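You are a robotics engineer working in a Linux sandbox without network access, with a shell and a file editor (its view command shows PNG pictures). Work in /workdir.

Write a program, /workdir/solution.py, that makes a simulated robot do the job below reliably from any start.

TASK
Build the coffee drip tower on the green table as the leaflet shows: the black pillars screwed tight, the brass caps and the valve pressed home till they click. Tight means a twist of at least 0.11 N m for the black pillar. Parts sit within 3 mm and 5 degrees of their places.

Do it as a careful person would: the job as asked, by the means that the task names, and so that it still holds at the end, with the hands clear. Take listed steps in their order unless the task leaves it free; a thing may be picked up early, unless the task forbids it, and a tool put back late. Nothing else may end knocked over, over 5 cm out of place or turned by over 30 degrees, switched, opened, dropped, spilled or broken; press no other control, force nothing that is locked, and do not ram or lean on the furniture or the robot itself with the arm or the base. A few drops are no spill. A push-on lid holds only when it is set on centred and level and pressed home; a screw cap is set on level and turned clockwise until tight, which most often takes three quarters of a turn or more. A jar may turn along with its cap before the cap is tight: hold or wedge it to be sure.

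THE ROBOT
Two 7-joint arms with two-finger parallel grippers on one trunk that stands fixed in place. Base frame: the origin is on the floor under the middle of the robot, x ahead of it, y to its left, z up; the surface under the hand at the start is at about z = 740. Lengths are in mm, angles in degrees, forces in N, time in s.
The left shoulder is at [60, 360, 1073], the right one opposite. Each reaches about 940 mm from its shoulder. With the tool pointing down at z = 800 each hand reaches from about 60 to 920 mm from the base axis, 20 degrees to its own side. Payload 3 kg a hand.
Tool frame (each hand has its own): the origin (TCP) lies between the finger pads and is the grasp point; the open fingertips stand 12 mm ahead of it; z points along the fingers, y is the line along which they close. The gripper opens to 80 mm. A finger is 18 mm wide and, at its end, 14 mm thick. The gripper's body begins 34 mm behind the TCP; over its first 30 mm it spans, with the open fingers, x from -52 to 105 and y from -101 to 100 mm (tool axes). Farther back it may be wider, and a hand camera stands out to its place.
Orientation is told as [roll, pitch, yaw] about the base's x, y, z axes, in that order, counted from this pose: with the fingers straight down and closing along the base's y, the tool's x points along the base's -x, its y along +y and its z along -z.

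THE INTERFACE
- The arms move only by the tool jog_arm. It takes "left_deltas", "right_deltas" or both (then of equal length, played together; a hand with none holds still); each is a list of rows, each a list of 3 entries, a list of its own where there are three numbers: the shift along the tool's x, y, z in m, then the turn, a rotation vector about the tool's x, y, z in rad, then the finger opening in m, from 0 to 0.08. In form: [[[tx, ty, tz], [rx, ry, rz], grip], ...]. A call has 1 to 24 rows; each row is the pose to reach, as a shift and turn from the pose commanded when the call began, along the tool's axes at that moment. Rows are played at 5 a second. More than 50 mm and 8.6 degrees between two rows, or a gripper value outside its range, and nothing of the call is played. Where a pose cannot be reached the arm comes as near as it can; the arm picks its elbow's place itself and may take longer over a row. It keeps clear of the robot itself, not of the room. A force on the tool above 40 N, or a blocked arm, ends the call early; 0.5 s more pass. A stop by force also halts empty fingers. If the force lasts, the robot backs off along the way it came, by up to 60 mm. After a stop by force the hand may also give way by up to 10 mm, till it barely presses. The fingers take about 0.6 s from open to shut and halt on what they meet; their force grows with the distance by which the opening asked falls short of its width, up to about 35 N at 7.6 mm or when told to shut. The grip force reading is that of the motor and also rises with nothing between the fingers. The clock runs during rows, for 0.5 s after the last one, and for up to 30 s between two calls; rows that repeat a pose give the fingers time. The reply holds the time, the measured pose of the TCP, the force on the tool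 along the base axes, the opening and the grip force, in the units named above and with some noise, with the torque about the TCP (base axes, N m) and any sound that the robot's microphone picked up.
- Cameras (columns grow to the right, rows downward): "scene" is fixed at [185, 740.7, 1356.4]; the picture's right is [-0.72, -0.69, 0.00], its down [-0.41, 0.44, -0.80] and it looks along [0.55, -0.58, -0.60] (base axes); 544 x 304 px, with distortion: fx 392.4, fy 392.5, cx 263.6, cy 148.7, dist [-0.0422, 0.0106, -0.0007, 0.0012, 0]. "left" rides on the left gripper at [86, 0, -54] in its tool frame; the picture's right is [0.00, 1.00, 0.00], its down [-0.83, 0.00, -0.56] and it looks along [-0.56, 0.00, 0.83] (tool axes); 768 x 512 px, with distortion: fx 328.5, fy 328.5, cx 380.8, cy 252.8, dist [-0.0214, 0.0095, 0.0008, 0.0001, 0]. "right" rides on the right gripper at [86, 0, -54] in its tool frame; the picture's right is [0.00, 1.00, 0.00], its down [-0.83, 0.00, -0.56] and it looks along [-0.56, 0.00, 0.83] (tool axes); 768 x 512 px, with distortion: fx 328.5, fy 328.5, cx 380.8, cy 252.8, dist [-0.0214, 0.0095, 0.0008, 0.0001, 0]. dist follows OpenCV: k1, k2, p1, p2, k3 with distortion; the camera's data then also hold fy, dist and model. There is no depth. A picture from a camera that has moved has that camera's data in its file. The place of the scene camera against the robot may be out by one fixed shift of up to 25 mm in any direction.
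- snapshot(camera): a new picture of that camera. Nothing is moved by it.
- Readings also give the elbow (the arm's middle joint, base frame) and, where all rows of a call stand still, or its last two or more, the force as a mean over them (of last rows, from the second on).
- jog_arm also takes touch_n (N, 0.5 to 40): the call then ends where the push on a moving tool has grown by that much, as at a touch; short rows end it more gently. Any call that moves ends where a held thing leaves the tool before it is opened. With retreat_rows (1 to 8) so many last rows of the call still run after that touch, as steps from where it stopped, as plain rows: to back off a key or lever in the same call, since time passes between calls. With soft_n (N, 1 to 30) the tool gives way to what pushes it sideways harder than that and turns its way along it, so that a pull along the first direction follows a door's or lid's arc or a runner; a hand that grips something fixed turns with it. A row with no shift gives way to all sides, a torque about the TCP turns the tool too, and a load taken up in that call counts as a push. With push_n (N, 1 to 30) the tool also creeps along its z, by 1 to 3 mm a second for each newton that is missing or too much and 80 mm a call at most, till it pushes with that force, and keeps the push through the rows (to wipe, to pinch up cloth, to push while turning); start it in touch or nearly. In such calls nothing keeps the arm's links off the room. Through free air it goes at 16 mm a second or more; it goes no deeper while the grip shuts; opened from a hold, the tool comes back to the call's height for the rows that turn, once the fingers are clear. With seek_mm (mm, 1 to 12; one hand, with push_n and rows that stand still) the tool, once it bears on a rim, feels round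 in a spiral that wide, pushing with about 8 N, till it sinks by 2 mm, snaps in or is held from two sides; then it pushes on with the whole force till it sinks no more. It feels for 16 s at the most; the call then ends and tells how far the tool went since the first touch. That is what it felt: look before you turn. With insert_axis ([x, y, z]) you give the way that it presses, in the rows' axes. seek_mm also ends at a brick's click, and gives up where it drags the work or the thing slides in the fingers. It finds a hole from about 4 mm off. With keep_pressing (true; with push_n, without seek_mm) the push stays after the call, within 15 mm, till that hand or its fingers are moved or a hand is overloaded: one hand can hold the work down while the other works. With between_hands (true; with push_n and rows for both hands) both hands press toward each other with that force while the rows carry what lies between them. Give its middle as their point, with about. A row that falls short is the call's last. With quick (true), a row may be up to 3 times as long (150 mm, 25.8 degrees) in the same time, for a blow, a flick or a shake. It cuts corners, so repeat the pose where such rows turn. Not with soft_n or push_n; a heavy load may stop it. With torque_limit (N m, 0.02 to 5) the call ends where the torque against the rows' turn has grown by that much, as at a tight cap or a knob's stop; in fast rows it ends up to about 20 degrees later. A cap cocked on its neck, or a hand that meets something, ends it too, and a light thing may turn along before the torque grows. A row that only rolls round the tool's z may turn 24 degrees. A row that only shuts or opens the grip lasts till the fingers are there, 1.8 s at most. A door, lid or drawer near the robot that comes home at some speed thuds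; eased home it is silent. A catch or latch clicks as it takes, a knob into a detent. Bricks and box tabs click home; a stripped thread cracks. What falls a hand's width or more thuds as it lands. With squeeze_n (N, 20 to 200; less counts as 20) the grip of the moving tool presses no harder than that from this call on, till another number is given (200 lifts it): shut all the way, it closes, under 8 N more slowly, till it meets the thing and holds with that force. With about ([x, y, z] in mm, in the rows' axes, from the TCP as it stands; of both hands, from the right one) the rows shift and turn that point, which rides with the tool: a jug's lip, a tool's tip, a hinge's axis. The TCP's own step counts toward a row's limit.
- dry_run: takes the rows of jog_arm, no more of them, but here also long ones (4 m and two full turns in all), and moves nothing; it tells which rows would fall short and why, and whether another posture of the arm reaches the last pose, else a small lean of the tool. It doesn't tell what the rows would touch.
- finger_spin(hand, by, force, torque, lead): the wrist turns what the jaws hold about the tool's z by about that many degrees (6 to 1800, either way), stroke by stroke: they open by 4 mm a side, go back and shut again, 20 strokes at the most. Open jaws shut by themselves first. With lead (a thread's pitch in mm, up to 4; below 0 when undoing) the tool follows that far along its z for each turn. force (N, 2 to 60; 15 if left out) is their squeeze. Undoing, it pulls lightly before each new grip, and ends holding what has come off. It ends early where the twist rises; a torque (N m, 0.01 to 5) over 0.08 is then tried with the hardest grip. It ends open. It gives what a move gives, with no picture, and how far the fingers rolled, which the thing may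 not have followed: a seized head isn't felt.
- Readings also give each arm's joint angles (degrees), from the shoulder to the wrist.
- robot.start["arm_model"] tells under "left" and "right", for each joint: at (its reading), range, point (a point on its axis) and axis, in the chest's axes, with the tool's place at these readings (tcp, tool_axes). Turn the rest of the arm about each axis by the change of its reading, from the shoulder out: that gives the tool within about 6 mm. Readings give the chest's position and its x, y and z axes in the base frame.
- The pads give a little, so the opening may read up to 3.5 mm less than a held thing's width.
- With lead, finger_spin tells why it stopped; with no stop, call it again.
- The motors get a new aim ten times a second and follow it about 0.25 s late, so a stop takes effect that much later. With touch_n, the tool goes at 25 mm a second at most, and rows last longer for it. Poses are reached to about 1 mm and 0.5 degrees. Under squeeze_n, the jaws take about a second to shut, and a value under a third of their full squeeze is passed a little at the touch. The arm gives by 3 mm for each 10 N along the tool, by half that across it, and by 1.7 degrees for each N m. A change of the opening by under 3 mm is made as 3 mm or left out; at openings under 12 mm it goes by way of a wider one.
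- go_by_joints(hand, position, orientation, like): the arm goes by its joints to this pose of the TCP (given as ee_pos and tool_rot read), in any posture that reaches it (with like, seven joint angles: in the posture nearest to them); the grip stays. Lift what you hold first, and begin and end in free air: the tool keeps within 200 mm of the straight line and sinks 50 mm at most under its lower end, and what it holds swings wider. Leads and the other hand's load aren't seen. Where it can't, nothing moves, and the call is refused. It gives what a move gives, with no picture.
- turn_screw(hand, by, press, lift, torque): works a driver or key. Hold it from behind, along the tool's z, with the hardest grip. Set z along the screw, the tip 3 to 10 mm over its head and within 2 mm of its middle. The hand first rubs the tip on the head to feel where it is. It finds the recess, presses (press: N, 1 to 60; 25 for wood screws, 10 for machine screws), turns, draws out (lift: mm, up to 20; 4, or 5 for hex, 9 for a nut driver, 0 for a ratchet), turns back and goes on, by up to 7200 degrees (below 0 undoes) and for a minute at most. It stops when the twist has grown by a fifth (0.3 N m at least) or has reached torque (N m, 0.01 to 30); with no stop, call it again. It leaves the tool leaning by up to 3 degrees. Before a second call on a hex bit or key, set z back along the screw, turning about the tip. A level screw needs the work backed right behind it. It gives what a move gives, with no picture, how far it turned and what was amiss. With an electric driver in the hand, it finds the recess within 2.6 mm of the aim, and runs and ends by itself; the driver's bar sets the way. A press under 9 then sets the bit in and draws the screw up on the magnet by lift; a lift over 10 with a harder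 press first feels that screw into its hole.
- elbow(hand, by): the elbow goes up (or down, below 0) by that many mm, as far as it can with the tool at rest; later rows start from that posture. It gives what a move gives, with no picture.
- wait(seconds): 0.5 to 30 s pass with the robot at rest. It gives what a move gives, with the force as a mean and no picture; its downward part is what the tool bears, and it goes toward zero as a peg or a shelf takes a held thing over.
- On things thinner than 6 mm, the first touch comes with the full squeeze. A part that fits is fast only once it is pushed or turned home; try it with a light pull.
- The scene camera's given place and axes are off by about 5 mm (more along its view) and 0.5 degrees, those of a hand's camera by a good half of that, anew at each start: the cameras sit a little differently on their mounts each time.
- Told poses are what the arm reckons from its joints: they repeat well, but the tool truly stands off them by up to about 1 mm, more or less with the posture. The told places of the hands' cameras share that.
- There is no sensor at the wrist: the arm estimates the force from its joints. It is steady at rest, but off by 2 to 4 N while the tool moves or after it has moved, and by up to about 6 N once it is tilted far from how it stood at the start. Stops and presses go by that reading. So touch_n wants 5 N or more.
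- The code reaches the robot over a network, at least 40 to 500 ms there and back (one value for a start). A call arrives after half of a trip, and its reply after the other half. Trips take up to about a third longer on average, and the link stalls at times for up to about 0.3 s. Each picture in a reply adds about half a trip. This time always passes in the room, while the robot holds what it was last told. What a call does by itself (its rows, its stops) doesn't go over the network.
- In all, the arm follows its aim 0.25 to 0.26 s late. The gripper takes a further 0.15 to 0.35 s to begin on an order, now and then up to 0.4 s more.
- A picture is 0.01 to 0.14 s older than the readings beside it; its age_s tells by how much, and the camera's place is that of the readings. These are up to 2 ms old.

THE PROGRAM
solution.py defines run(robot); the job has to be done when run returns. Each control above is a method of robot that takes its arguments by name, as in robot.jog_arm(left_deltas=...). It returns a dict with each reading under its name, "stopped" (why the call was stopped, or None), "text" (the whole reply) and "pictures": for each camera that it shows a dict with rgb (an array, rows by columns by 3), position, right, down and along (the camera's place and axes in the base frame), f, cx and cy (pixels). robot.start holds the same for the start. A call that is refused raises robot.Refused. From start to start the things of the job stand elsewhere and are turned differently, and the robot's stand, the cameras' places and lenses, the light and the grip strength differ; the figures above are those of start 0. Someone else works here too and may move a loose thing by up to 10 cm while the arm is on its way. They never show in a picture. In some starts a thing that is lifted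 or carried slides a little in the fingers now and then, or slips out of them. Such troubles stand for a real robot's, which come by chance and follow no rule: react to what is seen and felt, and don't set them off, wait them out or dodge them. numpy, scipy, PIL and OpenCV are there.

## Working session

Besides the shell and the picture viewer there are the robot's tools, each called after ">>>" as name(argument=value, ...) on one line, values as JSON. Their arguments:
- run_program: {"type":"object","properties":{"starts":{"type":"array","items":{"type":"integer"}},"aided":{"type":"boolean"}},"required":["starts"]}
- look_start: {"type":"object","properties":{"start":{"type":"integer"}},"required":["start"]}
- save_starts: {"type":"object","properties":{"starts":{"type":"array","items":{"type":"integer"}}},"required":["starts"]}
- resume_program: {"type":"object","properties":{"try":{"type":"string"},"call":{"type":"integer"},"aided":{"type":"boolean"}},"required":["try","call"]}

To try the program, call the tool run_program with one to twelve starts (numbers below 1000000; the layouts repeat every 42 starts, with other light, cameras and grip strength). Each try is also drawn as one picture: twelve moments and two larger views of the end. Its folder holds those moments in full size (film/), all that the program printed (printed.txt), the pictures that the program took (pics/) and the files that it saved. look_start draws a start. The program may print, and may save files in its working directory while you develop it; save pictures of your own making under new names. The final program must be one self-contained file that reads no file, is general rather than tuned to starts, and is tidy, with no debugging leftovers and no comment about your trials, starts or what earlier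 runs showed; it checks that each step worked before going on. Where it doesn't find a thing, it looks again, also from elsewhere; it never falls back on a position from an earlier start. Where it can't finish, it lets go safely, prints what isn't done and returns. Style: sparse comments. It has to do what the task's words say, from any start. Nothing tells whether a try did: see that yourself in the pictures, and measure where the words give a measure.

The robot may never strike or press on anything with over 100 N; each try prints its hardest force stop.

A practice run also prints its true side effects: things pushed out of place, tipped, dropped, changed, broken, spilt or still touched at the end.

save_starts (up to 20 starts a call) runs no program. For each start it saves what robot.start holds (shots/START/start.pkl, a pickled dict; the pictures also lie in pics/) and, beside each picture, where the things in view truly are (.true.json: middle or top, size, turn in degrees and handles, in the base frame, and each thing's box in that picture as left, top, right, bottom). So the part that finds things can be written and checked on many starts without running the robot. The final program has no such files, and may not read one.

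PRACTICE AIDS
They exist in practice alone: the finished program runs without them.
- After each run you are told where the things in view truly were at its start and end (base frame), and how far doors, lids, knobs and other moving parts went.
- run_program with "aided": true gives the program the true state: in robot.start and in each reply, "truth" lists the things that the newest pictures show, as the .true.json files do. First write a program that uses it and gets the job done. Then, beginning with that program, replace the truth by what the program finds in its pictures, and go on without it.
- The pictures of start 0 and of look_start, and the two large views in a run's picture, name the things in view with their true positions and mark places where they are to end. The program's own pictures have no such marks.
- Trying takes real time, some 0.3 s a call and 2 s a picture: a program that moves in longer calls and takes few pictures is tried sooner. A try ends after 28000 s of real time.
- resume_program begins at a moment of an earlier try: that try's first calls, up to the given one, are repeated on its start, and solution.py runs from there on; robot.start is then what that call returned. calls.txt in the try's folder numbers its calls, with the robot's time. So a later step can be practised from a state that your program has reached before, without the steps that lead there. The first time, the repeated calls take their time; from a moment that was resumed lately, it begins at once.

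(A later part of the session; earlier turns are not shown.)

```bash
cd /workdir; cat src/10_head.py src/20_vision.py src/25_parts.py
```

```text
"""Builds the coffee drip tower. Lengths are in mm and angles in degrees, base frame, unless said otherwise."""
import collections
import contextlib
import copy
import itertools
import math

import cv2
import numpy as np
from scipy.spatial import cKDTree
from scipy.spatial.transform import Rotation

HANDS = ("left", "right")
SIDE = {"left": 1, "right": -1}
TABLE = 740.0
X, Y, Z = np.eye(3)
DOWN = np.diag([-1.0, 1.0, -1.0])
LENS = np.array([86.2, 0.0, -54.1])
GAZE = np.array([-0.562, 0.0, 0.827])
MOUNT = np.array([Y, np.cross(GAZE, Y), GAZE]).T


class Trouble(Exception):
    """A step did not work."""


def unit(v):
    v = np.asarray(v, float)
    return v / np.maximum(np.linalg.norm(v, axis=-1, keepdims=True), 1e-9)


def dist(a, b):
    return float(np.linalg.norm(np.asarray(a, float) - b))


def turn(vector):
    return Rotation.from_rotvec(vector, degrees=True).as_matrix()


def turn_of(matrix):
    return Rotation.from_matrix(matrix).as_rotvec(degrees=True)


def heading(angle):
    return np.array([math.cos(math.radians(angle)), math.sin(math.radians(angle)), 0.0])


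def bearing(v):
    return math.degrees(math.atan2(v[1], v[0]))


def wrap(angle, period=360.0):
    return (angle + period / 2) % period - period / 2


def angle_between(a, b):
    return math.degrees(math.acos(float(np.clip(unit(a) @ unit(b), -1, 1))))


def tool(yaw, lean=0.0):
    """Fingers down, camera looking toward yaw; a lean swings the fingertips that way."""
    return turn(Z * yaw) @ turn(Y * -lean) @ DOWN


class Pose:
    def __init__(self, p, R=None):
        self.p = np.array(p, float)
        self.R = np.eye(3) if R is None else np.array(R, float)

    def __matmul__(self, other):
        return Pose(self.p + self.R @ other.p, self.R @ other.R)

    def __call__(self, points):
        return np.asarray(points, float) @ self.R.T + self.p

    def inv(self):
        return Pose(-self.R.T @ self.p, self.R.T)

    def shifted(self, by):
        return Pose(self.p + by, self.R)

    @property
    def axis(self):
        return self.R[:, 2]

    @property
    def yaw(self):
        return bearing(self.R[:, 0])


def upright(p, yaw=0.0):
    return Pose(p, turn(Z * yaw))


def twist(a, b):
    return math.degrees(math.acos(min(max((np.sum(a.R * b.R) - 1) / 2, -1), 1)))


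# ---------------------------------------------------------------- pictures

class View:
    """A hand camera's picture; fix is the camera's true pose in the frame of its told pose."""

    def __init__(self, picture, gap, fix):
        self.rgb = np.ascontiguousarray(picture["rgb"], np.uint8)
        u, _, vt = np.linalg.svd(np.array([picture[k] for k in ("right", "down", "along")], float).T)
        self.told = Pose(picture["position"], u @ vt)
        self.K = np.array([[picture["f"], 0, picture["cx"]], [0, picture.get("fy", picture["f"]), picture["cy"]], [0, 0, 1]])
        self.lens = np.array(picture.get("dist", np.zeros(5)), float)
        self.tool = self.told @ Pose(LENS, MOUNT).inv()
        self.gap = gap
        self.correct(fix)
        self._clear = self._tensor = self._colours = None

    def correct(self, fix):
        self.cam = self.told @ fix

    def forget_fingers(self):
        self._clear = None

    def shrunk(self, by):
        """The same view with fewer pixels, in which edges are found from farther off."""
        small = copy.copy(self)
        size = (self.rgb.shape[1] // by, self.rgb.shape[0] // by)
        small.rgb = cv2.resize(self.rgb[:size[1] * by, :size[0] * by], size, interpolation=cv2.INTER_AREA)
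        small.K = np.array([[1, 0, (1 - by) / 2], [0, 1, (1 - by) / 2], [0, 0, by]]) @ self.K / by
        small._clear = np.pad(self.clear[by::by, by::by][:size[1] - 2, :size[0] - 2], 1)
        small._tensor = small._colours = None
        return small

    def project(self, points):
        q = (np.asarray(points, float) - self.cam.p) @ self.cam.R
        depth = np.maximum(q[..., 2], 1.0)
        x, y = np.clip(q[..., 0] / depth, -3, 3), np.clip(q[..., 1] / depth, -3, 3)
        k1, k2, p1, p2, k3 = self.lens
        r = x * x + y * y
        radial = 1 + r * (k1 + r * (k2 + r * k3))
        u = self.K[0, 0] * (x * radial + 2 * p1 * x * y + p2 * (r + 2 * x * x)) + self.K[0, 2]
        v = self.K[1, 1] * (y * radial + p1 * (r + 2 * y * y) + 2 * p2 * x * y) + self.K[1, 2]
        return np.where(q[..., 2:] > 1, np.stack([u, v], -1), -1e3)

    def rays(self, pixels):
        flat = cv2.undistortPoints(np.asarray(pixels, float).reshape(-1, 1, 2), self.K, self.lens)[:, 0]
        return unit(np.c_[flat, np.ones(len(flat))]) @ self.cam.R.T

    def on_plane(self, pixels, z):
        rays = self.rays(pixels)
        return self.cam.p + rays * ((z - self.cam.p[2]) / np.minimum(rays[:, 2:], -1e-3))

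    @property
    def clear(self):
        """1 where the hand's own fingers do not hide the scene."""
        if self._clear is None:
            mask = np.ones(self.rgb.shape[:2], np.uint8)
            for side in (-1, 1):
                for near, far in zip(FINGER, FINGER[1:]):
                    corners = [(x * w, side * (self.gap / 2 + y), z) for z, w, *ys in (near, far) for y in ys for x in (-1, 1)]
                    cv2.fillConvexPoly(mask, cv2.convexHull(self.project(self.tool(corners)).astype(np.int32)), 0)
            mask[int(self.project(self.tool([17, 0, -34]))[1]):] = 0
            self._clear = cv2.erode(mask, np.ones((9, 9), np.uint8), borderValue=0)
        return self._clear

    def pick(self, image, pixels):
        h, w = image.shape[:2]
        cols, rows = np.rint(pixels[..., 0]).astype(int), np.rint(pixels[..., 1]).astype(int)
        return image[np.clip(rows, 0, h - 1), np.clip(cols, 0, w - 1)]

    def sees(self, pixels):
        return self.pick(self.clear, pixels) > 0

    def colour(self, pixels):
        """Logarithms of red over green, blue over green and brightness, each as against the table's."""
        if self._colours is None:
            r, g, b = cv2.split(np.log(cv2.GaussianBlur(self.rgb.astype(np.float32), (0, 0), 0.9) + 8))
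            image = np.dstack([r - g, b - g, (r + g + b) / 3])
            green = image[(r - g < -0.04) & (b - g < -0.03) & (self.clear > 0)]
            self._colours = image - (np.median(green, 0) if len(green) > 3000 else (-0.16, -0.18, 5.0))
        return self.pick(self._colours, pixels)

    def edge(self, pixels, normals):
        """Strength, 0 to 1, of colour edges that run across these normals; pixels is (n, m, 2), normals (n, 2)."""
        if self._tensor is None:
            image = np.log(cv2.GaussianBlur(self.rgb.astype(np.float32), (0, 0), 0.8) + 30)
            grey = image.mean(2, keepdims=True)
            image = np.concatenate([grey, 1.2 * (image - grey)], 2)
            gx, gy = (cv2.Scharr(image, -1, a, 1 - a) / 32 for a in (1, 0))
            self._tensor = np.dstack([(gx * gx).sum(2), (gx * gy).sum(2), (gy * gy).sum(2)])
        maps = pixels.astype(np.float32)
        t = cv2.remap(self._tensor, maps[..., 0], maps[..., 1], cv2.INTER_CUBIC)
        nx, ny = normals[:, :1], normals[:, 1:]
        across = np.maximum(t[..., 0] * nx * nx + 2 * t[..., 1] * nx * ny + t[..., 2] * ny * ny, 0)
        along = np.maximum(t[..., 0] + t[..., 2] - across, 0)
        strength = np.maximum(np.sqrt(across) - 0.8 * np.sqrt(along), 0)
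        return strength / (strength + 0.025)


# z, half width, and inner and outer face beyond the half gap
FINGER = ((12.5, 9, 0, 14), (-5, 9.5, 0, 14), (-6, 9.5, 7, 15), (-22, 10.5, 12, 26), (-35, 11, 10, 26))


# ---------------------------------------------------------------- outlines of the parts

class Outline:
    """Sharp edges, plus the flanks of round pieces, whose outline depends on the eye."""

    def __init__(self):
        self.points, self.tangents, self.facing, self.averted = (np.zeros((0, 3)) for _ in range(4))
        self.flanks = np.zeros((0, 5))
        self.domes = []

    @property
    def middle(self):
        return max([self.points[:, 2].max()] + [centre[2] + r for r, centre in self.domes]) / 2

    def _add(self, points, tangents, facing, averted=0.0):
        """The points show where the face with normal facing is in view and the one with normal averted is not."""
        self.points = np.vstack([self.points, points])
        self.tangents = np.vstack([self.tangents, np.broadcast_to(tangents, points.shape)])
        self.facing = np.vstack([self.facing, np.broadcast_to(facing, points.shape)])
        self.averted = np.vstack([self.averted, np.broadcast_to(averted, points.shape)])
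        return self

    def circle(self, r, z, side=0, up=0, at=(0, 0), arc=(0, 360), far=False):
        """side and up give the normal of the face that has to be in view: outward (or inward, below 0) and along z."""
        count = max(4, int(math.radians(arc[1] - arc[0]) * r ** 0.6 * 1.3))
        a = np.radians(arc[0] + (np.arange(count) + 0.5) / count * (arc[1] - arc[0]))
        out = np.stack([np.cos(a), np.sin(a), 0 * a], 1)
        return self._add(out * r + [*at, z], np.cross(Z, out), out * side + Z * up, out * far)

    def line(self, a, b, facing=0.0, step=4, averted=0.0):
        count = max(2, int(dist(a, b) / step))
        return self._add(np.linspace(a, b, 2 * count + 1)[1::2], unit(np.subtract(b, a)), facing, averted)

    def crease(self, a, b, face, other):
        """An edge between two faces that counts only as a part of the silhouette."""
        return self.line(a, b, face, averted=other).line(a, b, other, averted=face)

    def dome(self, r, z):
        self.domes.append((r, Z * z))
        return self

    def flank(self, r, z0, z1, r1=None, at=(0, 0), step=3):
        r1 = r if r1 is None else r1
        share = np.linspace(0, 1, 2 * max(2, int((z1 - z0) / step)) + 1)[1::2]
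        rows = [(*at, z0 + (z1 - z0) * s, r + (r1 - r) * s, (r1 - r) / (z1 - z0)) for s in share]
        self.flanks = np.vstack([self.flanks, rows])
        return self

    def join(self, other, pose):
        self._add(pose(other.points), *(v @ pose.R.T for v in (other.tangents, other.facing, other.averted)))
        self.domes += [(r, pose(centre)) for r, centre in other.domes]
        self.flanks = np.vstack([self.flanks, np.c_[pose(other.flanks[:, :3]), other.flanks[:, 3:]]])
        return self

    def seen_from(self, eye):
        sight = unit(eye - self.points)
        shown = ((np.sum(self.facing * sight, 1) > 0.02) | ~self.facing.any(1)) & (np.sum(self.averted * sight, 1) <= 0.02)
        points, tangents = [self.points[shown]], [self.tangents[shown]]
        for r, centre in self.domes:
            to_eye = unit(eye - centre)
            across = unit(np.cross(to_eye, Z + 1e-6 * X))
            a = np.linspace(0, 2 * math.pi, 36, endpoint=False)[:, None]
            out = np.cos(a) * across + np.sin(a) * np.cross(to_eye, across)
            out = out[out[:, 2] > 0]
            points.append(centre + r * out)
            tangents.append(np.cross(to_eye, out))
        to_eye = eye - self.flanks[:, :3]
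        reach = (self.flanks[:, 3] + self.flanks[:, 4] * to_eye[:, 2]) / np.maximum(np.hypot(*to_eye[:, :2].T), 1e-6)
        flanks, to_eye, reach = (a[abs(reach) < 0.95] for a in (self.flanks, to_eye, reach))
        for side in (-1, 1):
            a = np.arctan2(to_eye[:, 1], to_eye[:, 0]) + side * np.arccos(reach)
            out = np.stack([np.cos(a), np.sin(a), 0 * a], 1)
            points.append(flanks[:, :3] + out * flanks[:, 3:4])
            tangents.append(unit(Z + out * flanks[:, 4:]))
        return np.vstack(points), np.vstack(tangents)


class Screen:
    """Tells which points lie behind things, given as pairs of a kind and its pose, or before one of the kind sought."""

    def __init__(self, things, sought=None):
        self.things = [(kind.solids, pose.inv(), -9 * (kind is sought)) for kind, pose in things]

    def __call__(self, eye, points):
        hidden = np.zeros(len(points), bool)
        for solids, back, beyond in self.things:
            start = back(points)[:, None]
            run = back(eye) - start
            flat = start[..., :2] - solids[:, :2]
            a, b = (run[..., :2] ** 2).sum(-1) + 1e-9, (flat * run[..., :2]).sum(-1)
            root = np.sqrt(np.maximum(b * b - a * ((flat ** 2).sum(-1) - (solids[:, 2] - 0.9) ** 2), 0))
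            rise = np.where(abs(run[..., 2]) < 1e-6, 1e-6, run[..., 2])
            low, high = (solids[:, 3] + 0.5 - start[..., 2]) / rise, (solids[:, 4] - 0.7 - start[..., 2]) / rise
            enter = np.maximum(np.maximum((-b - root) / a, np.minimum(low, high)), beyond)
            leave = np.minimum(np.minimum((-b + root) / a, np.maximum(low, high)), 1)
            hidden |= (leave > enter).any(1)
        return hidden


def trace(view, outline, pose, hidden=None):
    """The outline's points in view: in the part's frame, as pixels, and the outline's normals there."""
    points, tangents = outline.seen_from(pose.inv()(view.cam.p))
    pixels = view.project(pose(points))
    run = view.project(pose(points + 0.5 * tangents)) - pixels
    keep = view.sees(pixels) & (np.linalg.norm(run, axis=1) > 0.03)
    if hidden is not None:
        keep &= ~hidden(view.cam.p, pose(points))
    return points[keep], pixels[keep], unit(run[keep][:, ::-1] * [1, -1])


def match(views, outline, pose, shifts=np.zeros((1, 3)), hidden=None):
    """Mean edge strength along the outline, for each shift of the part."""
    total, count = np.zeros(len(shifts)), 0
    for view in views:
        points, _, normals = trace(view, outline, pose, hidden)
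        if len(points):
            pixels = view.project(pose(points)[:, None] + shifts)
            total += (view.edge(pixels, normals) * view.sees(pixels)).sum(0)
            count += len(points)
    return total / max(count, 16)


def edge_targets(view, outline, pose, width, hidden=None):
    """For each outline point, the nearest strong edge along its normal, and a weight."""
    points, pixels, normals = trace(view, outline, pose, hidden)
    if not len(points):
        return points, normals, np.zeros(0), np.zeros(0)
    steps = np.arange(-width - 0.5, width + 0.51, 0.25)
    strength = view.edge(pixels[:, None] + normals[:, None] * steps[:, None], normals)
    inner = strength[:, 1:-1]
    peaks = inner * ((inner >= strength[:, :-2]) & (inner > strength[:, 2:])) * np.exp(-0.5 * (steps[1:-1] / (1.2 * width)) ** 2)
    best = peaks.argmax(1) + 1
    near = np.clip(best[:, None] + np.arange(-3, 4), 0, len(steps) - 1)
    raw = np.take_along_axis(strength / (1.0001 - strength), near, 1)
    raw = np.maximum(raw - 0.7 * raw[:, 3:4], 0) + 1e-9
    offset = (raw * steps[near]).sum(1) / raw.sum(1)
    weight = np.clip((peaks.max(1) - 0.15) / 0.4, 0, 1)
    return points, normals, np.sum(pixels * normals, 1) + offset, weight


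def settle(misfit, x, weight, spread, scale):
    """Robust least squares with a weak pull of each unknown toward zero."""
    x, pull = np.array(x, float), np.diag(1 / np.asarray(spread, float) ** 2)
    for _ in range(4):
        r = misfit(x)
        J = np.stack([(misfit(x + 0.01 * e) - r) / 0.01 for e in np.eye(len(x))], 1)
        w = weight / (1 + (r / scale) ** 2)
        x = x - np.linalg.solve(J.T @ (J * w[:, None]) + pull, J.T @ (w * r) + pull @ x)
    return x


def refine(views, outline, placed, spread, hidden=None, widths=(3, 2, 1.5, 1.5)):
    """Fits the pose placed(x), from x = 0, to the edges in the views."""
    x = np.zeros(len(spread))
    for width in widths:
        data = [(view, *edge_targets(view, outline, placed(x), width, hidden)) for view in views]

        def misfit(y):
            pose = placed(y)
            return np.concatenate([np.sum(v.project(pose(p)) * n, 1) - goal for v, p, n, goal, _ in data])

        x = settle(misfit, x, np.concatenate([d[4] for d in data]), spread, 0.35 * width)
    return placed(x)


def grid(reach, step, a=X, b=Y):
    ticks = np.arange(-int(reach / step), int(reach / step) + 1) * step
    return (ticks[:, None, None] * a + ticks[None, :, None] * b).reshape(-1, 3)


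def swivelled(pose, pivot, yaw):
    return upright(pivot, yaw) @ pose.shifted(-pivot)


def locate(views, outline, guess, reach, yaws=(0,), step=1.0, hidden=None):
    """Finds a part that rests like guess within reach of it; gives its pose and how well it matches."""
    shifts, middle = grid(reach, step), guess(Z * outline.middle)
    scores = np.array([match(views, outline, swivelled(guess, middle, yaw), shifts, hidden) for yaw in yaws])
    i, j = np.unravel_index(scores.argmax(), scores.shape)
    pose = refine(views, outline, lambda x: swivelled(guess, middle, yaws[i] + x[2]).shifted(shifts[j] + [x[0], x[1], 0]),
                  (5, 5, 10 if len(yaws) > 1 else 1e-3), hidden)
    return pose, float(match(views, outline, pose, hidden=hidden)[0])


def ring_outline():
    lobe = Outline().circle(4.6, 10, at=(58, 0)).circle(13.2, 10, at=(58, 0), arc=(-80, 80)).circle(40.8, 10, arc=(26, 94))
    for side in (-1, 1):
        lobe.line([39, side * 16.2, 10], [58, side * 13.4, 10])
    ring = Outline().circle(23.5, 10)
    for k in range(3):
        ring.join(lobe, upright([0, 0, 0], 120 * k))
    return ring


def base_outline():
    base = Outline().circle(77.5, 21.4, side=-1).circle(34.6, 28.2).circle(38.1, 28.2)
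    for x, y in POSTS:
        base.flank(3, 24, 33, at=(x, y)).circle(3, 34, side=-1, at=(x, y))
    return base


def pin_outline(top):
    return Outline().flank(3.8, 101, top - 3, step=1.5).circle(3.2, top - 0.8, side=-1).circle(3.8, 100, side=1)


def round_pillar(r, top):
    pillar = pin_outline(top).flank(r, 1, 99)
    for z, up in ((0, -1), (100, 1)):
        pillar.circle(r, z, side=1).circle(r, z, up=up, far=True)
    return pillar


def black_outline():
    pillar = pin_outline(124)
    for k in range(6):
        a, b, face = heading(60 * k - 30) * 10.9, heading(60 * k + 30) * 10.9, heading(60 * k)
        pillar.line(a + Z * 100, b + Z * 100, -face, 2).line(a, b, face, 2)
        pillar.crease(a, a + Z * 100, heading(60 * k - 60), face)
    return pillar


def cap_outline():
    cap = Outline().flank(8, 0.5, 12.5, step=1).dome(8, 12.3)
    return cap.circle(8, 0, side=1).circle(8, 0, up=-1, far=True).circle(4.2, 0, up=-1)


class Kind:
    """solids are (x, y, radius, from z, to z); the fingers close on width with their tips at height tip.
    They come with an opening that is wider by slack, and go with one that is wider by leave.
    plain is an outline that fits however the part is turned about its axis."""

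    def __init__(self, name, outline, solids, width=0, tip=0, period=0, slack=16, leave=8, plain=None):
        self.name, self.outline, self.width, self.tip, self.period = name, outline, width, tip, period
        self.slack, self.leave, self.plain = slack, leave, plain or outline
        self.solids = np.array([s if len(s) == 5 else (0, 0, *s) for s in solids], float)
        self.radius = float((np.hypot(*self.solids[:, :2].T) + self.solids[:, 2]).max())
        self.height = float(self.solids[:, 4].max())
        self.skin = np.vstack([cylinder_skin(*s) for s in self.solids])


def cylinder_skin(x, y, r, z0, z1):
    levels = [(r, z) for z in np.linspace(z0, z1, 2 + int((z1 - z0) / 14))] + [(s, z1) for s in np.arange(r - 12, 0, -12)]
    return np.array([heading(a) * s + [x, y, z] for s, z in levels for a in np.linspace(0, 360, 6 + int(s * 0.6), endpoint=False)])


POSTS = np.array([heading(120 * k)[:2] * 58 for k in range(3)])
BASE = Kind("base", base_outline(), [(78, 0, 21.4), (38, 21, 23)] + [(x, y, 3, 23, 34) for x, y in POSTS], period=120)
BLACK = Kind("black pillar", black_outline(), [(10.2, 0, 100), (3.8, 100, 124)], 19, 85, 60, plain=round_pillar(10.2, 124))
BEECH = Kind("beech pillar", round_pillar(10.4, 119), [(10.4, 0, 100), (3.8, 100, 119)], 21, 84)
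RING = Kind("walnut ring", ring_outline(),
            [(40.8, 0, 10)] + [(x * s, y * s, r, 0, 10) for x, y in POSTS for s, r in ((1, 13.2), (0.75, 15))], 19.3, 1.5, 120,
            plain=Outline().circle(23.5, 10).circle(40.8, 10))
CARAFE = Kind("carafe", Outline().circle(23.8, 68.2).circle(21, 68.2).circle(24, 48.2, side=1).circle(24, 61.8, side=1)
              .flank(32.3, 3, 13).flank(32.3, 16, 44, 25).circle(31.7, 3, side=1).flank(24, 49, 66),
              [(32, 0, 16), (28, 16, 32), (24, 32, 68)], 48, 57)
GLASS = Kind("grounds glass", Outline().circle(27.9, 68.2).circle(24.9, 68.2).circle(27.9, 56, side=1).circle(27.9, 66, side=1)
             .circle(27.9, 56, side=-1).flank(27.9, 23, 66), [(22, 0, 12), (28, 12, 68)], 56, 52)
TANK = Kind("drip tank", Outline().circle(27.9, 78.1).circle(25, 78.1).flank(27.9, 23, 76).circle(27.9, 34, side=1)
            .circle(27.9, 64, side=1), [(22, 0, 12), (28, 12, 78)], 56, 62)
FILTER = Kind("stem filter", Outline().circle(17.6, 3.2, side=-1).circle(17.6, 0, side=1).flank(6.2, 40, 51, step=1.5)
              .circle(6.1, 52, side=-1).circle(6.2, 39, side=1).flank(1.9, 12, 36), [(18, 0, 3), (2, 3, 39), (6.2, 39, 53)], 12.4, 46, leave=3)
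SPREADER = Kind("drip spreader", Outline().circle(28, 16.5).circle(25.7, 16.5).flank(28, 7, 15).circle(28, 6.9, side=1),
                [(23, 0, 7), (28, 7, 16.5)], 56, 8.5)
COVER = Kind("tank cover", Outline().circle(27.7, 16.7, side=-1).circle(7.2, 17.2).flank(27.9, 8, 15).circle(27.8, 7.2, side=1),
             [(23, 0, 7), (28, 7, 17)], 56, 8.5)
VALVE = Kind("drip valve", Outline().flank(5.8, 93, 111, step=1.5).circle(5.8, 92, side=1).circle(4.3, 114.4, side=-1)
             .flank(2.1, 20, 90).circle(9, 14), [(7, 0, 10), (9, 10, 14), (2.1, 14, 92), (5.8, 92, 115)], 11.6, 96)
CAP = Kind("brass cap", cap_outline(), [(8, 0, 15), (5.5, 15, 20)], 16, 5, slack=10)
RODS = (BLACK, BEECH, VALVE)


RACK_MIDDLE, RACK_SIZE = np.array([2.0, -22.0]), np.array([184.0, 204.0])


def rack_outline():
    """The rack's top, about the middle one of the black pillars."""
    corners = [np.append(RACK_MIDDLE + RACK_SIZE / 2 * signs, 12) for signs in ((1, 1), (-1, 1), (-1, -1), (1, -1))]
    rack = Outline()
    for a, b in zip(corners, corners[1:] + corners[:1]):
        rack.line(a, b, np.cross(Z, unit(b - a)))
    return rack


def rack_skin():
    top = [(*(RACK_MIDDLE + RACK_SIZE * share), 12) for share in itertools.product(np.linspace(-0.45, 0.45, 13), repeat=2)]
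    pins = [(x, y, z) for x in (-65, 0, 70) for y in (-55, 0, 55) for z in (19, 26)]
    return np.vstack([rack_outline().points, top, pins, cylinder_skin(-35, -105, 12, 12, 26)])


def tilted(middle, axis, kind):
    """The pose of a part with its middle there and its y level."""
    R = turn(Z * bearing(axis)) @ turn(Y * angle_between(axis, Z))
    return Pose(middle - R[:, 2] * kind.outline.middle, R)


def on_side(kind):
    """How the part lies on a level top, with its middle over the origin."""
    tilt, height = {CAP: (101, 8), VALVE: (92, 7.5), CARAFE: (98.5, 29), FILTER: (103, 12.3)}.get(kind, (90, kind.radius))
    return tilted(Z * height, turn(Y * tilt) @ Z, kind)


class Part:
    def __init__(self, kind, pose, floor=TABLE):
        self.kind, self.pose, self.floor = kind, pose, floor
        self.ease = None

    @property
    def lying(self):
        return angle_between(self.pose.axis, Z) > (8 if self.kind in RODS else 45)

    @property
    def outline(self):
        return self.kind.plain if self.lying else self.kind.outline

    @property
    def middle(self):
        return self.pose(Z * self.kind.outline.middle)

    @property
    def at_origin(self):
        """Its pose if it were set down over the origin, much as it rests now."""
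        return on_side(self.kind) if self.lying or self.kind is VALVE else upright(np.zeros(3))
```

```bash
cd /workdir; cat src/27_finding.py src/28_reach.py
```

```text
# ---------------------------------------------------------------- finding things on the table

COLOURS = {
    "table": ((-0.06, -0.05, -0.75), (0.06, 0.05, 0.35)),
    "wood": ((0.28, -0.18, -1.4), (0.62, 0.16, -0.1)),
    "beech": ((0.3, -0.45, -1.0), (0.56, -0.15, 0.3)),
    "black": ((-0.1, -0.1, -4.0), (0.35, 0.35, -0.95)),
    "amber": ((0.4, -0.9, -1.5), (1.0, -0.05, -0.1)),
    "blue": ((-0.6, 0.28, -1.2), (-0.08, 0.9, 0.0)),
    "red": ((0.6, -0.3, -1.4), (2.0, 0.3, 0.1)),
    "steel": ((0.07, 0.07, -0.9), (0.27, 0.27, 0.6)),
    "glass": ((0.025, 0.025, -0.3), (0.22, 0.22, 0.6)),
    "brass": ((0.17, -1.5, -1.3), (0.52, -0.3, 0.6)),
}


def votes(views, points, colour, hidden=None):
    """In how many views each point has that colour, and how many show it."""
    low, high = COLOURS[colour]
    yes, shown = np.zeros(points.shape[:-1]), np.zeros(points.shape[:-1])
    for view in views:
        pixels = view.project(points)
        seen, found = view.sees(pixels), view.colour(pixels)
        if hidden is not None:
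            seen &= ~hidden(view.cam.p, points)
        yes += seen & (found > low).all(-1) & (found < high).all(-1)
        shown += seen
    return yes, shown


def share_of(views, points, colour, hidden=None):
    yes, shown = votes(views, points, colour, hidden)
    return yes / np.maximum(shown, 1)


def scan(views, outline, rest, spots, hidden=None):
    """How well a part, resting like rest does at the origin, matches at each spot; and how many views show it."""
    total, count = np.zeros(len(spots)), np.zeros(len(spots))
    tiles = np.unique(np.floor(spots[:, :2] / 64), axis=0, return_inverse=True)[1].ravel()
    for tile in range(tiles.max() + 1 if len(spots) else 0):
        members = np.flatnonzero(tiles == tile)
        middle = spots[members].mean(0)
        pose = rest.shifted(middle)
        for view in views:
            points, _, normals = trace(view, outline, pose, hidden)
            if len(points) > 12:
                every = np.linspace(0, len(points) - 1, min(len(points), 44)).astype(int)
                pixels = view.project(pose(points[every])[:, None] + (spots[members] - middle))
                seen = view.sees(pixels)
                total[members] += (view.edge(pixels, normals[every]) * seen).mean(0)
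                count[members] += seen.mean(0)
    return total / np.maximum(count, 1), count


def peaks(spots, scores, apart, most):
    found, scores = [], scores.copy()
    while len(found) < most and len(scores) and scores.max() > 0:
        found.append(spots[scores.argmax()])
        scores[np.linalg.norm(spots - found[-1], axis=1) < apart] = 0
    return found


def table_grid(middle, reach, step):
    return grid(reach, step) + [middle[0], middle[1], TABLE]


class Table:
    """A map of the table top: where it is bare, and where the leaflets' stands hide it up to its far edge."""

    def __init__(self, views, middle):
        cells = table_grid(middle, 640, 4)
        self.cells = cells.reshape(2 * [math.isqrt(len(cells))] + [3])
        green = votes(views, self.cells, "table")[0] > 0
        _, labels, stats, _ = cv2.connectedComponentsWithStats(cv2.erode(green.astype(np.uint8), np.ones((3, 3))))
        main = cv2.dilate((labels == 1 + stats[1:, cv2.CC_STAT_AREA].argmax()).astype(np.uint8), np.ones((3, 3)))
        corners = cv2.boxPoints(cv2.minAreaRect(cv2.findNonZero(main)))
        top = cv2.fillConvexPoly(np.zeros_like(main), corners.astype(np.int32), 1) > 0
        behind = top & (np.cumsum(main[::-1], 0)[::-1] == 0)
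        blocks = cv2.connectedComponents(cv2.morphologyEx((top & ~green).astype(np.uint8), cv2.MORPH_OPEN, np.ones((9, 9))))[1]
        self.stand = behind | (np.isin(blocks, blocks[behind]) & (blocks > 0))
        self.top, self.bare = top & ~self.stand, top & green
        self.steel = share_of(views, self.cells + Z * 12, "steel") > 0.3
        self.raised = votes(views, self.cells + Z * 11, "table")[0] == 0
        self.leeway = 4 * cv2.distanceTransform(self.top.astype(np.uint8), cv2.DIST_L2, 3)

    def at(self, layer, points):
        index = np.clip(np.rint((np.asarray(points) - self.cells[0, 0]) / 4).astype(int), 0, len(layer) - 1)
        return layer[index[..., 0], index[..., 1]]

    def spots(self, middle, reach, step):
        spots = table_grid(middle, reach, step)
        return spots[self.at(self.top, spots)]

    def clutter(self, things):
        """Points on whatever else stands on the table."""
        low = self.top & ~self.bare & self.raised & (self.leeway > 8)
        for kind, pose in things:
            if pose.p[2] < TABLE + 5 or kind is CAP:
                shadow = cv2.convexHull(np.float32((pose(kind.skin) - self.cells[0, 0])[:, 1::-1] / 4))
                shadow = cv2.fillConvexPoly(np.zeros(low.shape, np.uint8), np.rint(shadow).astype(np.int32), 1)
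                low &= (cv2.dilate(shadow, np.ones((5, 5))) == 0) | (self.steel & (kind in (CAP, BASE)))
        low = cv2.morphologyEx(low.astype(np.uint8), cv2.MORPH_OPEN, np.ones((3, 3)))
        rows, columns = np.indices(low.shape)
        keep = (low > 0) & ((cv2.erode(low, np.ones((3, 3))) == 0) | ((rows % 3 == 0) & (columns % 3 == 0)))
        near_steel = cv2.dilate((self.steel & (low > 0)).astype(np.uint8), np.ones((7, 7))) > 0
        points = [self.cells[keep] + Z * np.where(near_steel[keep], 12, 24)[:, None]]
        depth = 4 * np.cumsum(self.stand, 0)
        keep = self.stand & (depth[-1] > 40) & (columns % 4 == 0) & ((depth <= 70) | ((rows % 6 == 0) & (depth < 150)))
        return np.vstack(points + [self.cells[keep] + Z * np.minimum(4 * depth[keep], 285)[:, None]])


def girdle(r, z, count=4):
    return [heading(360 * k / count) * r + Z * z for k in range(count)]


# The colour of each kind, points that show it, and the heights of what it may stand on.
LOOKS = {
    RING: ("wood", girdle(32, 10, 6), (0,)),
    BLACK: ("black", [Z * 65, Z * 40, Z * 15, Z * 90], (12, 0)),
    BEECH: ("beech", [Z * 65, Z * 40, Z * 15, Z * 90], (12, 0)),
    CARAFE: ("amber", girdle(14, 25), (0,)),
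    TANK: ("blue", girdle(14, 45), (0,)),
    COVER: ("wood", girdle(18, 16, 6), (0,)),
    FILTER: ("red", [Z * 44, Z * 48], (0,)),
    SPREADER: ("steel", girdle(12, 12), (0,)),
    GLASS: ("glass", girdle(14, 35), (0,)),
    VALVE: ("brass", [Z * 96, Z * 102, Z * 108, Z * 60], (15, 0)),
    CAP: ("brass", girdle(4.5, 10) + [Z * 5, Z * 15], (0, 11)),
}


def screen_round(things, p, sought=None):
    return Screen([(kind, pose) for kind, pose in things if dist(pose.p[:2], p[:2]) < 220], sought)


def likeness(views, part, hidden=None):
    """From 0 to 1, how much the views look like this part."""
    colour, marks, _ = LOOKS[part.kind]
    yes, shown = votes(views, part.pose(marks), colour, hidden)
    score = match(views, part.outline, part.pose, hidden=hidden)[0] * yes.sum() / max(shown.sum(), min(len(views), 2) * 0.7 * len(marks))
    if part.kind is CAP:
        score *= 1 - share_of(views, part.middle + np.array(girdle(17, 0, 8)), colour).mean()
    return float(score)


def restings(kind, dropped):
    """Groups of the ways in which the part may rest on a level top, with its middle over the origin."""
    standing, lying = [upright(np.zeros(3))], [upright(np.zeros(3), yaw) @ on_side(kind) for yaw in range(0, 360, 15)]
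    if kind is CAP:
        return [lying[:1]] + [standing] * dropped
    return [standing] + [lying] * (dropped and kind in (CARAFE, GLASS, TANK, FILTER))


def resting_parts(views, kind, rests, spots, most, others):
    """Likely parts that rest at these spots as one of the rests does at the origin."""
    (colour, marks, _), found, several = LOOKS[kind], [], len(rests) > 1
    coloured = spots[share_of(views, spots + (Z * rests[0](marks[0])[2] if several else rests[0](marks[0])), colour) > 0.15]
    spots = spots[cKDTree(coloured).query(spots, distance_upper_bound=24)[0] < 24] if several else coloured
    scores, coarse = np.zeros((len(rests), len(spots))), [view.shrunk(2) for view in views] if several else views
    for row, rest in zip(scores, rests):
        shares = share_of(views, spots[:, None] + rest(marks), colour).mean(1)
        near = shares > 0.3
        row[near] = shares[near] * (1 if kind is CAP else scan(coarse, kind.plain, rest, spots[near])[0])
    yaws = np.arange(-9, 10, 3) if several else np.arange(0, 360, 15) if rests[0].axis[2] < 0.5 else np.arange(0, kind.period or 1, 4)
    for p in peaks(spots, scores.max(0), kind.radius + 4, most + (5 if kind is CAP else 2)):
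        rest = rests[scores[:, (spots == p).all(1)].argmax()]
        pose, _ = locate(views, kind.outline, rest.shifted(p), 4, yaws, hidden=screen_round(others, p))
        found.append(Part(kind, pose, p[2]))
    return found


def streaks(cells, most):
    """The middles and directions of the longest thin, straight runs among these points."""
    cells, found = cells[np.random.default_rng(0).permutation(len(cells))[:1500]], []
    while len(found) < most and len(cells) > 8:
        apart = np.linalg.norm(cells[:, None] - cells, axis=2)
        pairs = np.argwhere((apart > 30) & (apart < 100))
        if not len(pairs):
            break
        a, b = cells[pairs[np.linspace(0, len(pairs) - 1, 1200).astype(int)].T]
        offsets = cells - (a + b)[:, None] / 2
        along = np.einsum("ijk,ik->ij", offsets, unit(b - a))
        across = np.where(abs(along) < 56, np.sqrt(np.maximum((offsets ** 2).sum(2) - along ** 2, 0)), 99)
        filled = sum(((across < 6) & (abs(along - z) < 4)).any(1) for z in range(-52, 53, 8))
        core, shell = (across < 12).sum(1), ((across > 16) & (across < 28)).sum(1)
        best = (filled * (core / (core + shell)) + 1e-3 * core).argmax()
        members = cells[across[best] < 12]
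        found.append((members.mean(0), np.linalg.svd(members - members.mean(0), full_matrices=False)[2][0]))
        cells = cells[across[best] > 18]
    return found


def loosely(views, kind, pose, hidden, outline=None):
    """Fits a part's place and tilt."""
    middle = Pose(Z * kind.outline.middle)
    return refine(views, outline or kind.plain, lambda x: pose @ middle @ Pose(x[:3], turn([x[3], x[4], 0])) @ middle.inv(), [5] * 5, hidden)


def fallen_rods(views, kind, spots, others):
    """Likely pillars or valves that lie or lean, at any angle, over these spots."""
    colour, found, coarse = LOOKS[kind][0], [], [view.shrunk(3) for view in views]
    spots, shaft = (spots, Outline().flank(2.1, 0, 60)) if kind is VALVE else (spots[::3], Outline().flank(10.3, 30, 90))
    cells = np.vstack([(spots + Z * z)[votes(views, spots + Z * z, colour)[0] >= 2] for z in range(5, 80, 3)])
    yes, shown = votes(views, cells, colour, Screen(others, kind))
    for middle, axis in streaks(cells[(yes >= 2) & (yes > 0.7 * shown)], 5):
        hidden, ways = screen_round(others, middle, kind), []
        for way in (axis, -axis):
            pose = loosely(coarse, kind, tilted(middle, way, kind), hidden, shaft)
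            slides = np.arange(-56, 40, 1.5)[:, None] * pose.axis
            pose = pose.shifted(slides[match(views + coarse, kind.plain, pose, slides, hidden).argmax()])
            pose = loosely(views, kind, loosely(coarse, kind, pose, hidden), hidden)
            brass = share_of(views, pose([Z * 106, Z * 112]), "brass").mean()
            ways.append((match(views, kind.plain, pose, hidden=hidden)[0] + 0.2 * brass, pose))
        pose = max(ways, key=lambda item: item[0])[1]
        found.append(Part(kind, tilted(pose(Z * kind.outline.middle), pose.axis, kind)))
    return [part for part in found if part.lying and part.pose(kind.skin)[:, 2].min() > TABLE - 5]


def overlap(part, kind, pose):
    """Whether the part would be inside that other thing."""
    inside = pose.inv()(part.pose(Z * np.linspace(0.1, 0.9, 9)[:, None] * part.kind.height))[:, None]
    x, y, r, low, high = kind.solids.T
    return ((np.hypot(inside[..., 0] - x, inside[..., 1] - y) < r + 3 * (kind is part.kind))
            & (inside[..., 2] > low) & (inside[..., 2] < high)).any(1).sum() > 2


def apart_from(things, kind, spots):
    """Those of the spots where a part of this kind has room between the things that stand on the table."""
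    for other, pose in things:
        if not (other in (RING, BASE) and kind is CAP or pose.p[2] > TABLE + 40 or pose.axis[2] < 0.5 and other in RODS):
            room = (41 if other is RING else other.radius) + min(kind.radius, 41) - 5
            spots = spots[np.hypot(*(spots - pose(Z * other.outline.middle))[:, :2].T) > room]
    return spots


def find_parts(views, kind, spots, most, others, ledges=None):
    """Up to so many parts of this kind at these spots, apart from the others.
    With ledges, spots on top of other things, it also looks for parts that were dropped and may have landed any way."""
    dropped, free = ledges is not None, apart_from(others, kind, spots)
    levels = [free + Z * floor for floor in LOOKS[kind][2]] + (ledges or [])
    found = [part for rests in restings(kind, dropped) for level in levels for part in resting_parts(views, kind, rests, level, most, others)]
    if dropped and kind in RODS:
        found += fallen_rods(views, kind, spots, others)
    parts, rated = [], [(likeness(views, part, screen_round(others, part.middle, kind)), part) for part in found]
    for score, part in sorted(rated, key=lambda item: -item[0]):
        if score > 0.35 and all(dist(part.middle[:2], other.middle[:2]) > 1.5 * kind.radius for other in parts) \
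                and not any(overlap(part, *other) for other in others):
            part.score = score
            parts.append(part)
    return parts[:most]


def find_askew(views, kind, seat, hidden):
    """The part that matches best in this seat or somewhat above and beside it."""
    coarse, middle = [view.shrunk(3) for view in views], seat(Z * kind.outline.middle)
    shifts = (grid(9, 3)[:, None] + Z * np.arange(0, 25, 3)[:, None]).reshape(-1, 3)
    tips = [np.zeros(3)] + [heading(way) * tip for tip in (8, 16, 24) for way in range(0, 360, 40)]
    poses = [Pose(middle, turn(tip)) @ seat.shifted(-middle) for tip in tips]
    outline = kind.plain if kind is BLACK else kind.outline
    scores = np.array([match(coarse, outline, pose, shifts, hidden) for pose in poses])
    starts = [poses[i].shifted(shifts[scores[i].argmax()]) for i in np.argsort(-scores.max(1))[:4]]
    fits = [loosely(views, kind, loosely(coarse, kind, pose, hidden, outline), hidden, outline) for pose in starts]
    fits += [loosely(views, kind, seat, hidden, outline)]
    return Part(kind, max(fits, key=lambda pose: match(views, outline, pose, hidden=hidden)[0] - 0.004 * dist(pose.p, seat.p)))


def fit_hold(view, part, hold):
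    """How a part sits in the fingers, where it may have slid or tipped since it sat at hold; and how well that matches."""
    kind, outline, coarse, origin = part.kind, part.outline, view.shrunk(4), np.zeros(3)

    def fitted(seen, start, play):
        roll, spin = (3, 3) if kind is RING else (0.4, 1 if kind is BLACK else 1e-3)
        spread = (play, 0.4, play, roll, 1.5 * play, 0.7 if kind in (CAP, RING) else 1e-3, spin)
        pose = refine([seen], outline, lambda x: view.tool @ Pose(x[:3], turn(x[3:6])) @ start @ upright(origin, x[6]), spread)
        return view.tool.inv() @ pose

    def merit(other):
        return match([view], outline, view.tool @ other)[0] - 0.012 * min(dist(other.p, hold.p), 6) - 0.004 * min(twist(other, hold), 10)

    shifts = grid(12, 1.5, X, Z)
    extras = itertools.product((-8, -4, 0, 4, 8), (-6, -3, 0, 3, 6)) if kind is RING else [(0, 0)]
    tipped = [Pose(origin, turn([roll, pitch, 0])) @ hold @ upright(origin, spin) for roll, spin in extras for pitch in range(-24, 25, 3)]
    scores = np.array([match([coarse], outline, view.tool @ h, shifts @ view.tool.R.T) for h in tipped])
    starts = [tipped[i].shifted(shifts[scores[i].argmax()]) for i in np.argsort(-scores.max(1))[:5]]
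    best = max([fitted(view, hold, 0.4)] + [fitted(view, fitted(coarse, start, 1.5), 1) for start in [hold] + starts], key=merit)
    return best, float(match([view], outline, view.tool @ best)[0])


def follow(views, outline, last, hidden, search=True):
    """The tower's pose, which is near the last one unless the views clearly show otherwise; and how well it matches."""
    kept = refine(views, outline, lambda x: last @ upright([x[0], x[1], 0], x[2]), (0.7, 0.7, 0.08), hidden, (5, 3, 2, 1.5, 1.5))
    score = float(match(views, outline, kept, hidden=hidden)[0])
    moved, other = locate(views, outline, last, 8, np.arange(-14, 15, 2), hidden=hidden) if search else (kept, score)
    return (moved, other) if other > score + 0.05 else (kept, score)


def find_rack(views, parts):
    rows = [np.array([part.pose.p for part in parts if part.kind is kind and part.floor > TABLE]) for kind in (BLACK, BEECH)]
    if len(rows[0]) < 3 or len(rows[1]) < 3:
        return None
    guess = upright([*rows[0].mean(0)[:2], TABLE], bearing(rows[1].mean(0) - rows[0].mean(0)))
    pose, score = locate(views, rack_outline(), guess, 3, (-1, 0, 1))
    return pose if score > 0.3 else None


def find_base(views, middle, reach, outline=BASE.outline, yaw=0.0):
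    spots = table_grid(middle, reach, 4)
    spots = spots[share_of(views, spots[:, None] + girdle(68, 21, 8), "wood").mean(1) > 0.35]
    scores, _ = scan(views, BASE.outline, upright(np.zeros(3)), spots)
    found = [locate(views, outline, upright(p, yaw), 6, np.arange(-60, 60, 3), 1.5) for p in peaks(spots, scores, 30, 3)]
    return max(found, key=lambda item: item[1], default=(None, 0.0))


def calibrate(views, base):
    """Fits the camera's place on its hand, and the base's pose, to views of the base from several sides."""
    def fitted_alone(view):
        pose, _ = locate([view], BASE.outline, base, 12, (-3, 0, 3), 1.5)
        return refine([view], BASE.outline, lambda x: Pose(pose.p + x[:3], turn(Z * x[3]) @ pose.R), (5, 5, 5, 2), widths=(5, 4, 3, 2))

    def misfit(y):
        fix, pose = unpacked(y)
        for view in views:
            view.correct(fix)
        return np.concatenate([np.sum(v.project(pose(p)) * n, 1) - goal for v, (p, n, goal, _) in zip(views, data)])

    def unpacked(y):
        return Pose(y[:3], turn(y[3:6])), upright(base.p + [y[6], y[7], 0], base.yaw + y[8])

    x, poses = np.zeros(9), [fitted_alone(view) for view in views]
    for width, scale in ((2, 3), (2.5, 1), (1.5, 0.5), (1.5, 0.4)):
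        data = [edge_targets(view, BASE.outline, pose, width) for view, pose in zip(views, poses)]
        x = settle(misfit, x, np.concatenate([d[3] for d in data]), (5, 5, 5, 0.4, 0.4, 0.4, 10, 10, 5), scale)
        misfit(x)
        for view in views:
            view.forget_fingers()
        poses = [unpacked(x)[1]] * len(views)
    return unpacked(x)


# ---------------------------------------------------------------- reach and clearance

SHOULDER = {"left": np.array([60.0, 360.0, 1073.0]), "right": np.array([60.0, -360.0, 1073.0])}
UPPER_ARM, FOREARM, WRIST_OFFSET, HAND_LENGTH = 326.6, 392.8, 88.0, 207.0
FOREARM_KINK = math.atan2(82.5, 384)


def cross(a, b):
    return np.array([a[1] * b[2] - a[2] * b[1], a[2] * b[0] - a[0] * b[2], a[0] * b[1] - a[1] * b[0]])


def direction(v):
    return v / max(math.sqrt(v @ v), 1e-9)


class Posture:
    """The arm with its elbow up and its tool at pose."""

    def __init__(self, hand, pose):
        shoulder, z = SHOULDER[hand], pose.axis
        self.knuckle = pose.p - HAND_LENGTH * z
        forearm = direction((self.knuckle - shoulder) * [1, 1, 0]) + 0.2 * Z
        for _ in range(5):
            out = direction(forearm - (forearm @ z) * z)
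            self.wrist = self.knuckle - WRIST_OFFSET * out
            self.span = math.sqrt((self.wrist - shoulder) @ (self.wrist - shoulder))
            along = (self.wrist - shoulder) / self.span
            up = direction(Z - along[2] * along)
            foot = min((UPPER_ARM ** 2 - FOREARM ** 2 + self.span ** 2) / (2 * self.span), UPPER_ARM)
            self.elbow = shoulder + foot * along + math.sqrt(max(UPPER_ARM ** 2 - foot ** 2, 0)) * up
            bone, side = direction(self.wrist - self.elbow), cross(up, along)
            forearm = bone * math.cos(FOREARM_KINK) + cross(side, bone) * math.sin(FOREARM_KINK)
        self.forearm, self.hinge = forearm, direction(cross(forearm, z))
        self.bend = math.degrees(math.acos(max(-1, min(1, forearm @ z))))
        self.roll = math.degrees(math.acos(max(-1, min(1, self.hinge @ side))))
        spin = math.degrees(math.atan2(pose.R[:, 1] @ -out, pose.R[:, 0] @ -out))
        self.spin = wrap(spin * (1 if hand == "right" else -1) - 45) + 45

    @property
    def excess(self):
        """Above 0 where it is beyond the arm's range."""
        return max(250 - self.span, self.span - 716, 14 - self.bend, self.bend - 160, self.roll - 115, -108 - self.spin, self.spin - 197)

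    @property
    def strain(self):
        return (max(self.span - 670, 0) / 25) ** 2 + (max(30 - self.bend, 0) / 12) ** 2 + (self.roll / 70) ** 2 \
            + (self.spin / 110) ** 2 + (max(330 - self.span, 0) / 50) ** 2

    def links(self, pose):
        """Capsules round the wrist and forearm: two ends and a radius."""
        return ((pose.p - 145 * pose.axis, self.knuckle - 10 * pose.axis, 50), (self.knuckle, self.wrist, 50),
                (self.wrist - 70 * self.hinge, self.wrist + 70 * self.hinge, 54),
                (self.wrist, self.wrist - 250 * self.forearm, 62), (self.wrist - 250 * self.forearm, self.elbow, 75))


def hand_boxes(gap):
    """The hand in its tool frame: lower and upper corners. The first four are the fingers."""
    h = gap / 2
    boxes = [((-9, h, -5), (9, h + 15, 12)), ((-9, -h - 15, -5), (9, -h, 12)),
             ((-10.5, h + 5, -34), (10.5, h + 26, -5)), ((-10.5, -h - 26, -34), (10.5, -h - 5, -5)),
             ((-19, -102, -100), (19, 102, -34)), ((-32, -50, -105), (32, 50, -75)), ((-52, -21, -82), (-28, 21, -41)),
             ((73, -16, -84), (109, 16, -45)), ((19, -6, -95), (73, 6, -66)), ((-80, -80, -160), (80, 80, -104))]
    return np.array(boxes, float)


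CORNERS = np.array(list(itertools.product((0, 1), repeat=3)))


def heights(pose, boxes):
    """How far each box is above the table."""
    return (boxes[:, CORNERS, np.arange(3)] @ pose.R[2]).min(1) + pose.p[2] - TABLE


class Room:
    """Everything to keep clear of, as points, and the hands and poses that have proved bad."""

    def __init__(self, points, failed=()):
        self.points, self.failed = points, failed

    def gaps(self, pose, boxes):
        """The distance of each box from the nearest obstacle."""
        near = self.points - pose.p
        near = near[np.einsum("ij,ij->i", near, near) < 215 ** 2] @ pose.R
        if not len(near):
            return np.full(len(boxes), 50.0)
        outside = np.maximum(np.maximum(boxes[:, None, 0] - near, near - boxes[:, None, 1]), 0)
        return np.sqrt(np.einsum("ijk,ijk->ij", outside, outside).min(1))

    def gap_round(self, kind, pose):
        """The distance of a part from the table and the nearest obstacle."""
        near = pose.inv()(self.points[np.abs(self.points - pose.p).max(1) < 170])[:, None]
        x, y, r, low, high = kind.solids.T
        beside, beyond = np.hypot(near[..., 0] - x, near[..., 1] - y) - r, np.maximum(low - near[..., 2], near[..., 2] - high)
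        return np.hypot(np.maximum(beside, 0), np.maximum(beyond, 0)).min(initial=pose(kind.skin)[:, 2].min() - TABLE)

    def has_failed(self, hand, pose):
        return any(hand == name and dist(pose.p, bad.p) < 25 and twist(pose, bad) < 11 for name, bad in self.failed)

    def arm_gap(self, pose, posture):
        links = posture.links(pose)
        lowest = min(min(a[2], b[2]) - r for a, b, r in links)
        high, gap = self.points[self.points[:, 2] > lowest - 40], min(40.0, lowest - TABLE)
        for a, b, r in links if len(high) else ():
            share = np.clip((high - a) @ (b - a) / ((b - a) @ (b - a)), 0, 1)
            off = high - a - share[:, None] * (b - a)
            gap = min(gap, math.sqrt(np.einsum("ij,ij->i", off, off).min()) - r)
        return gap
```

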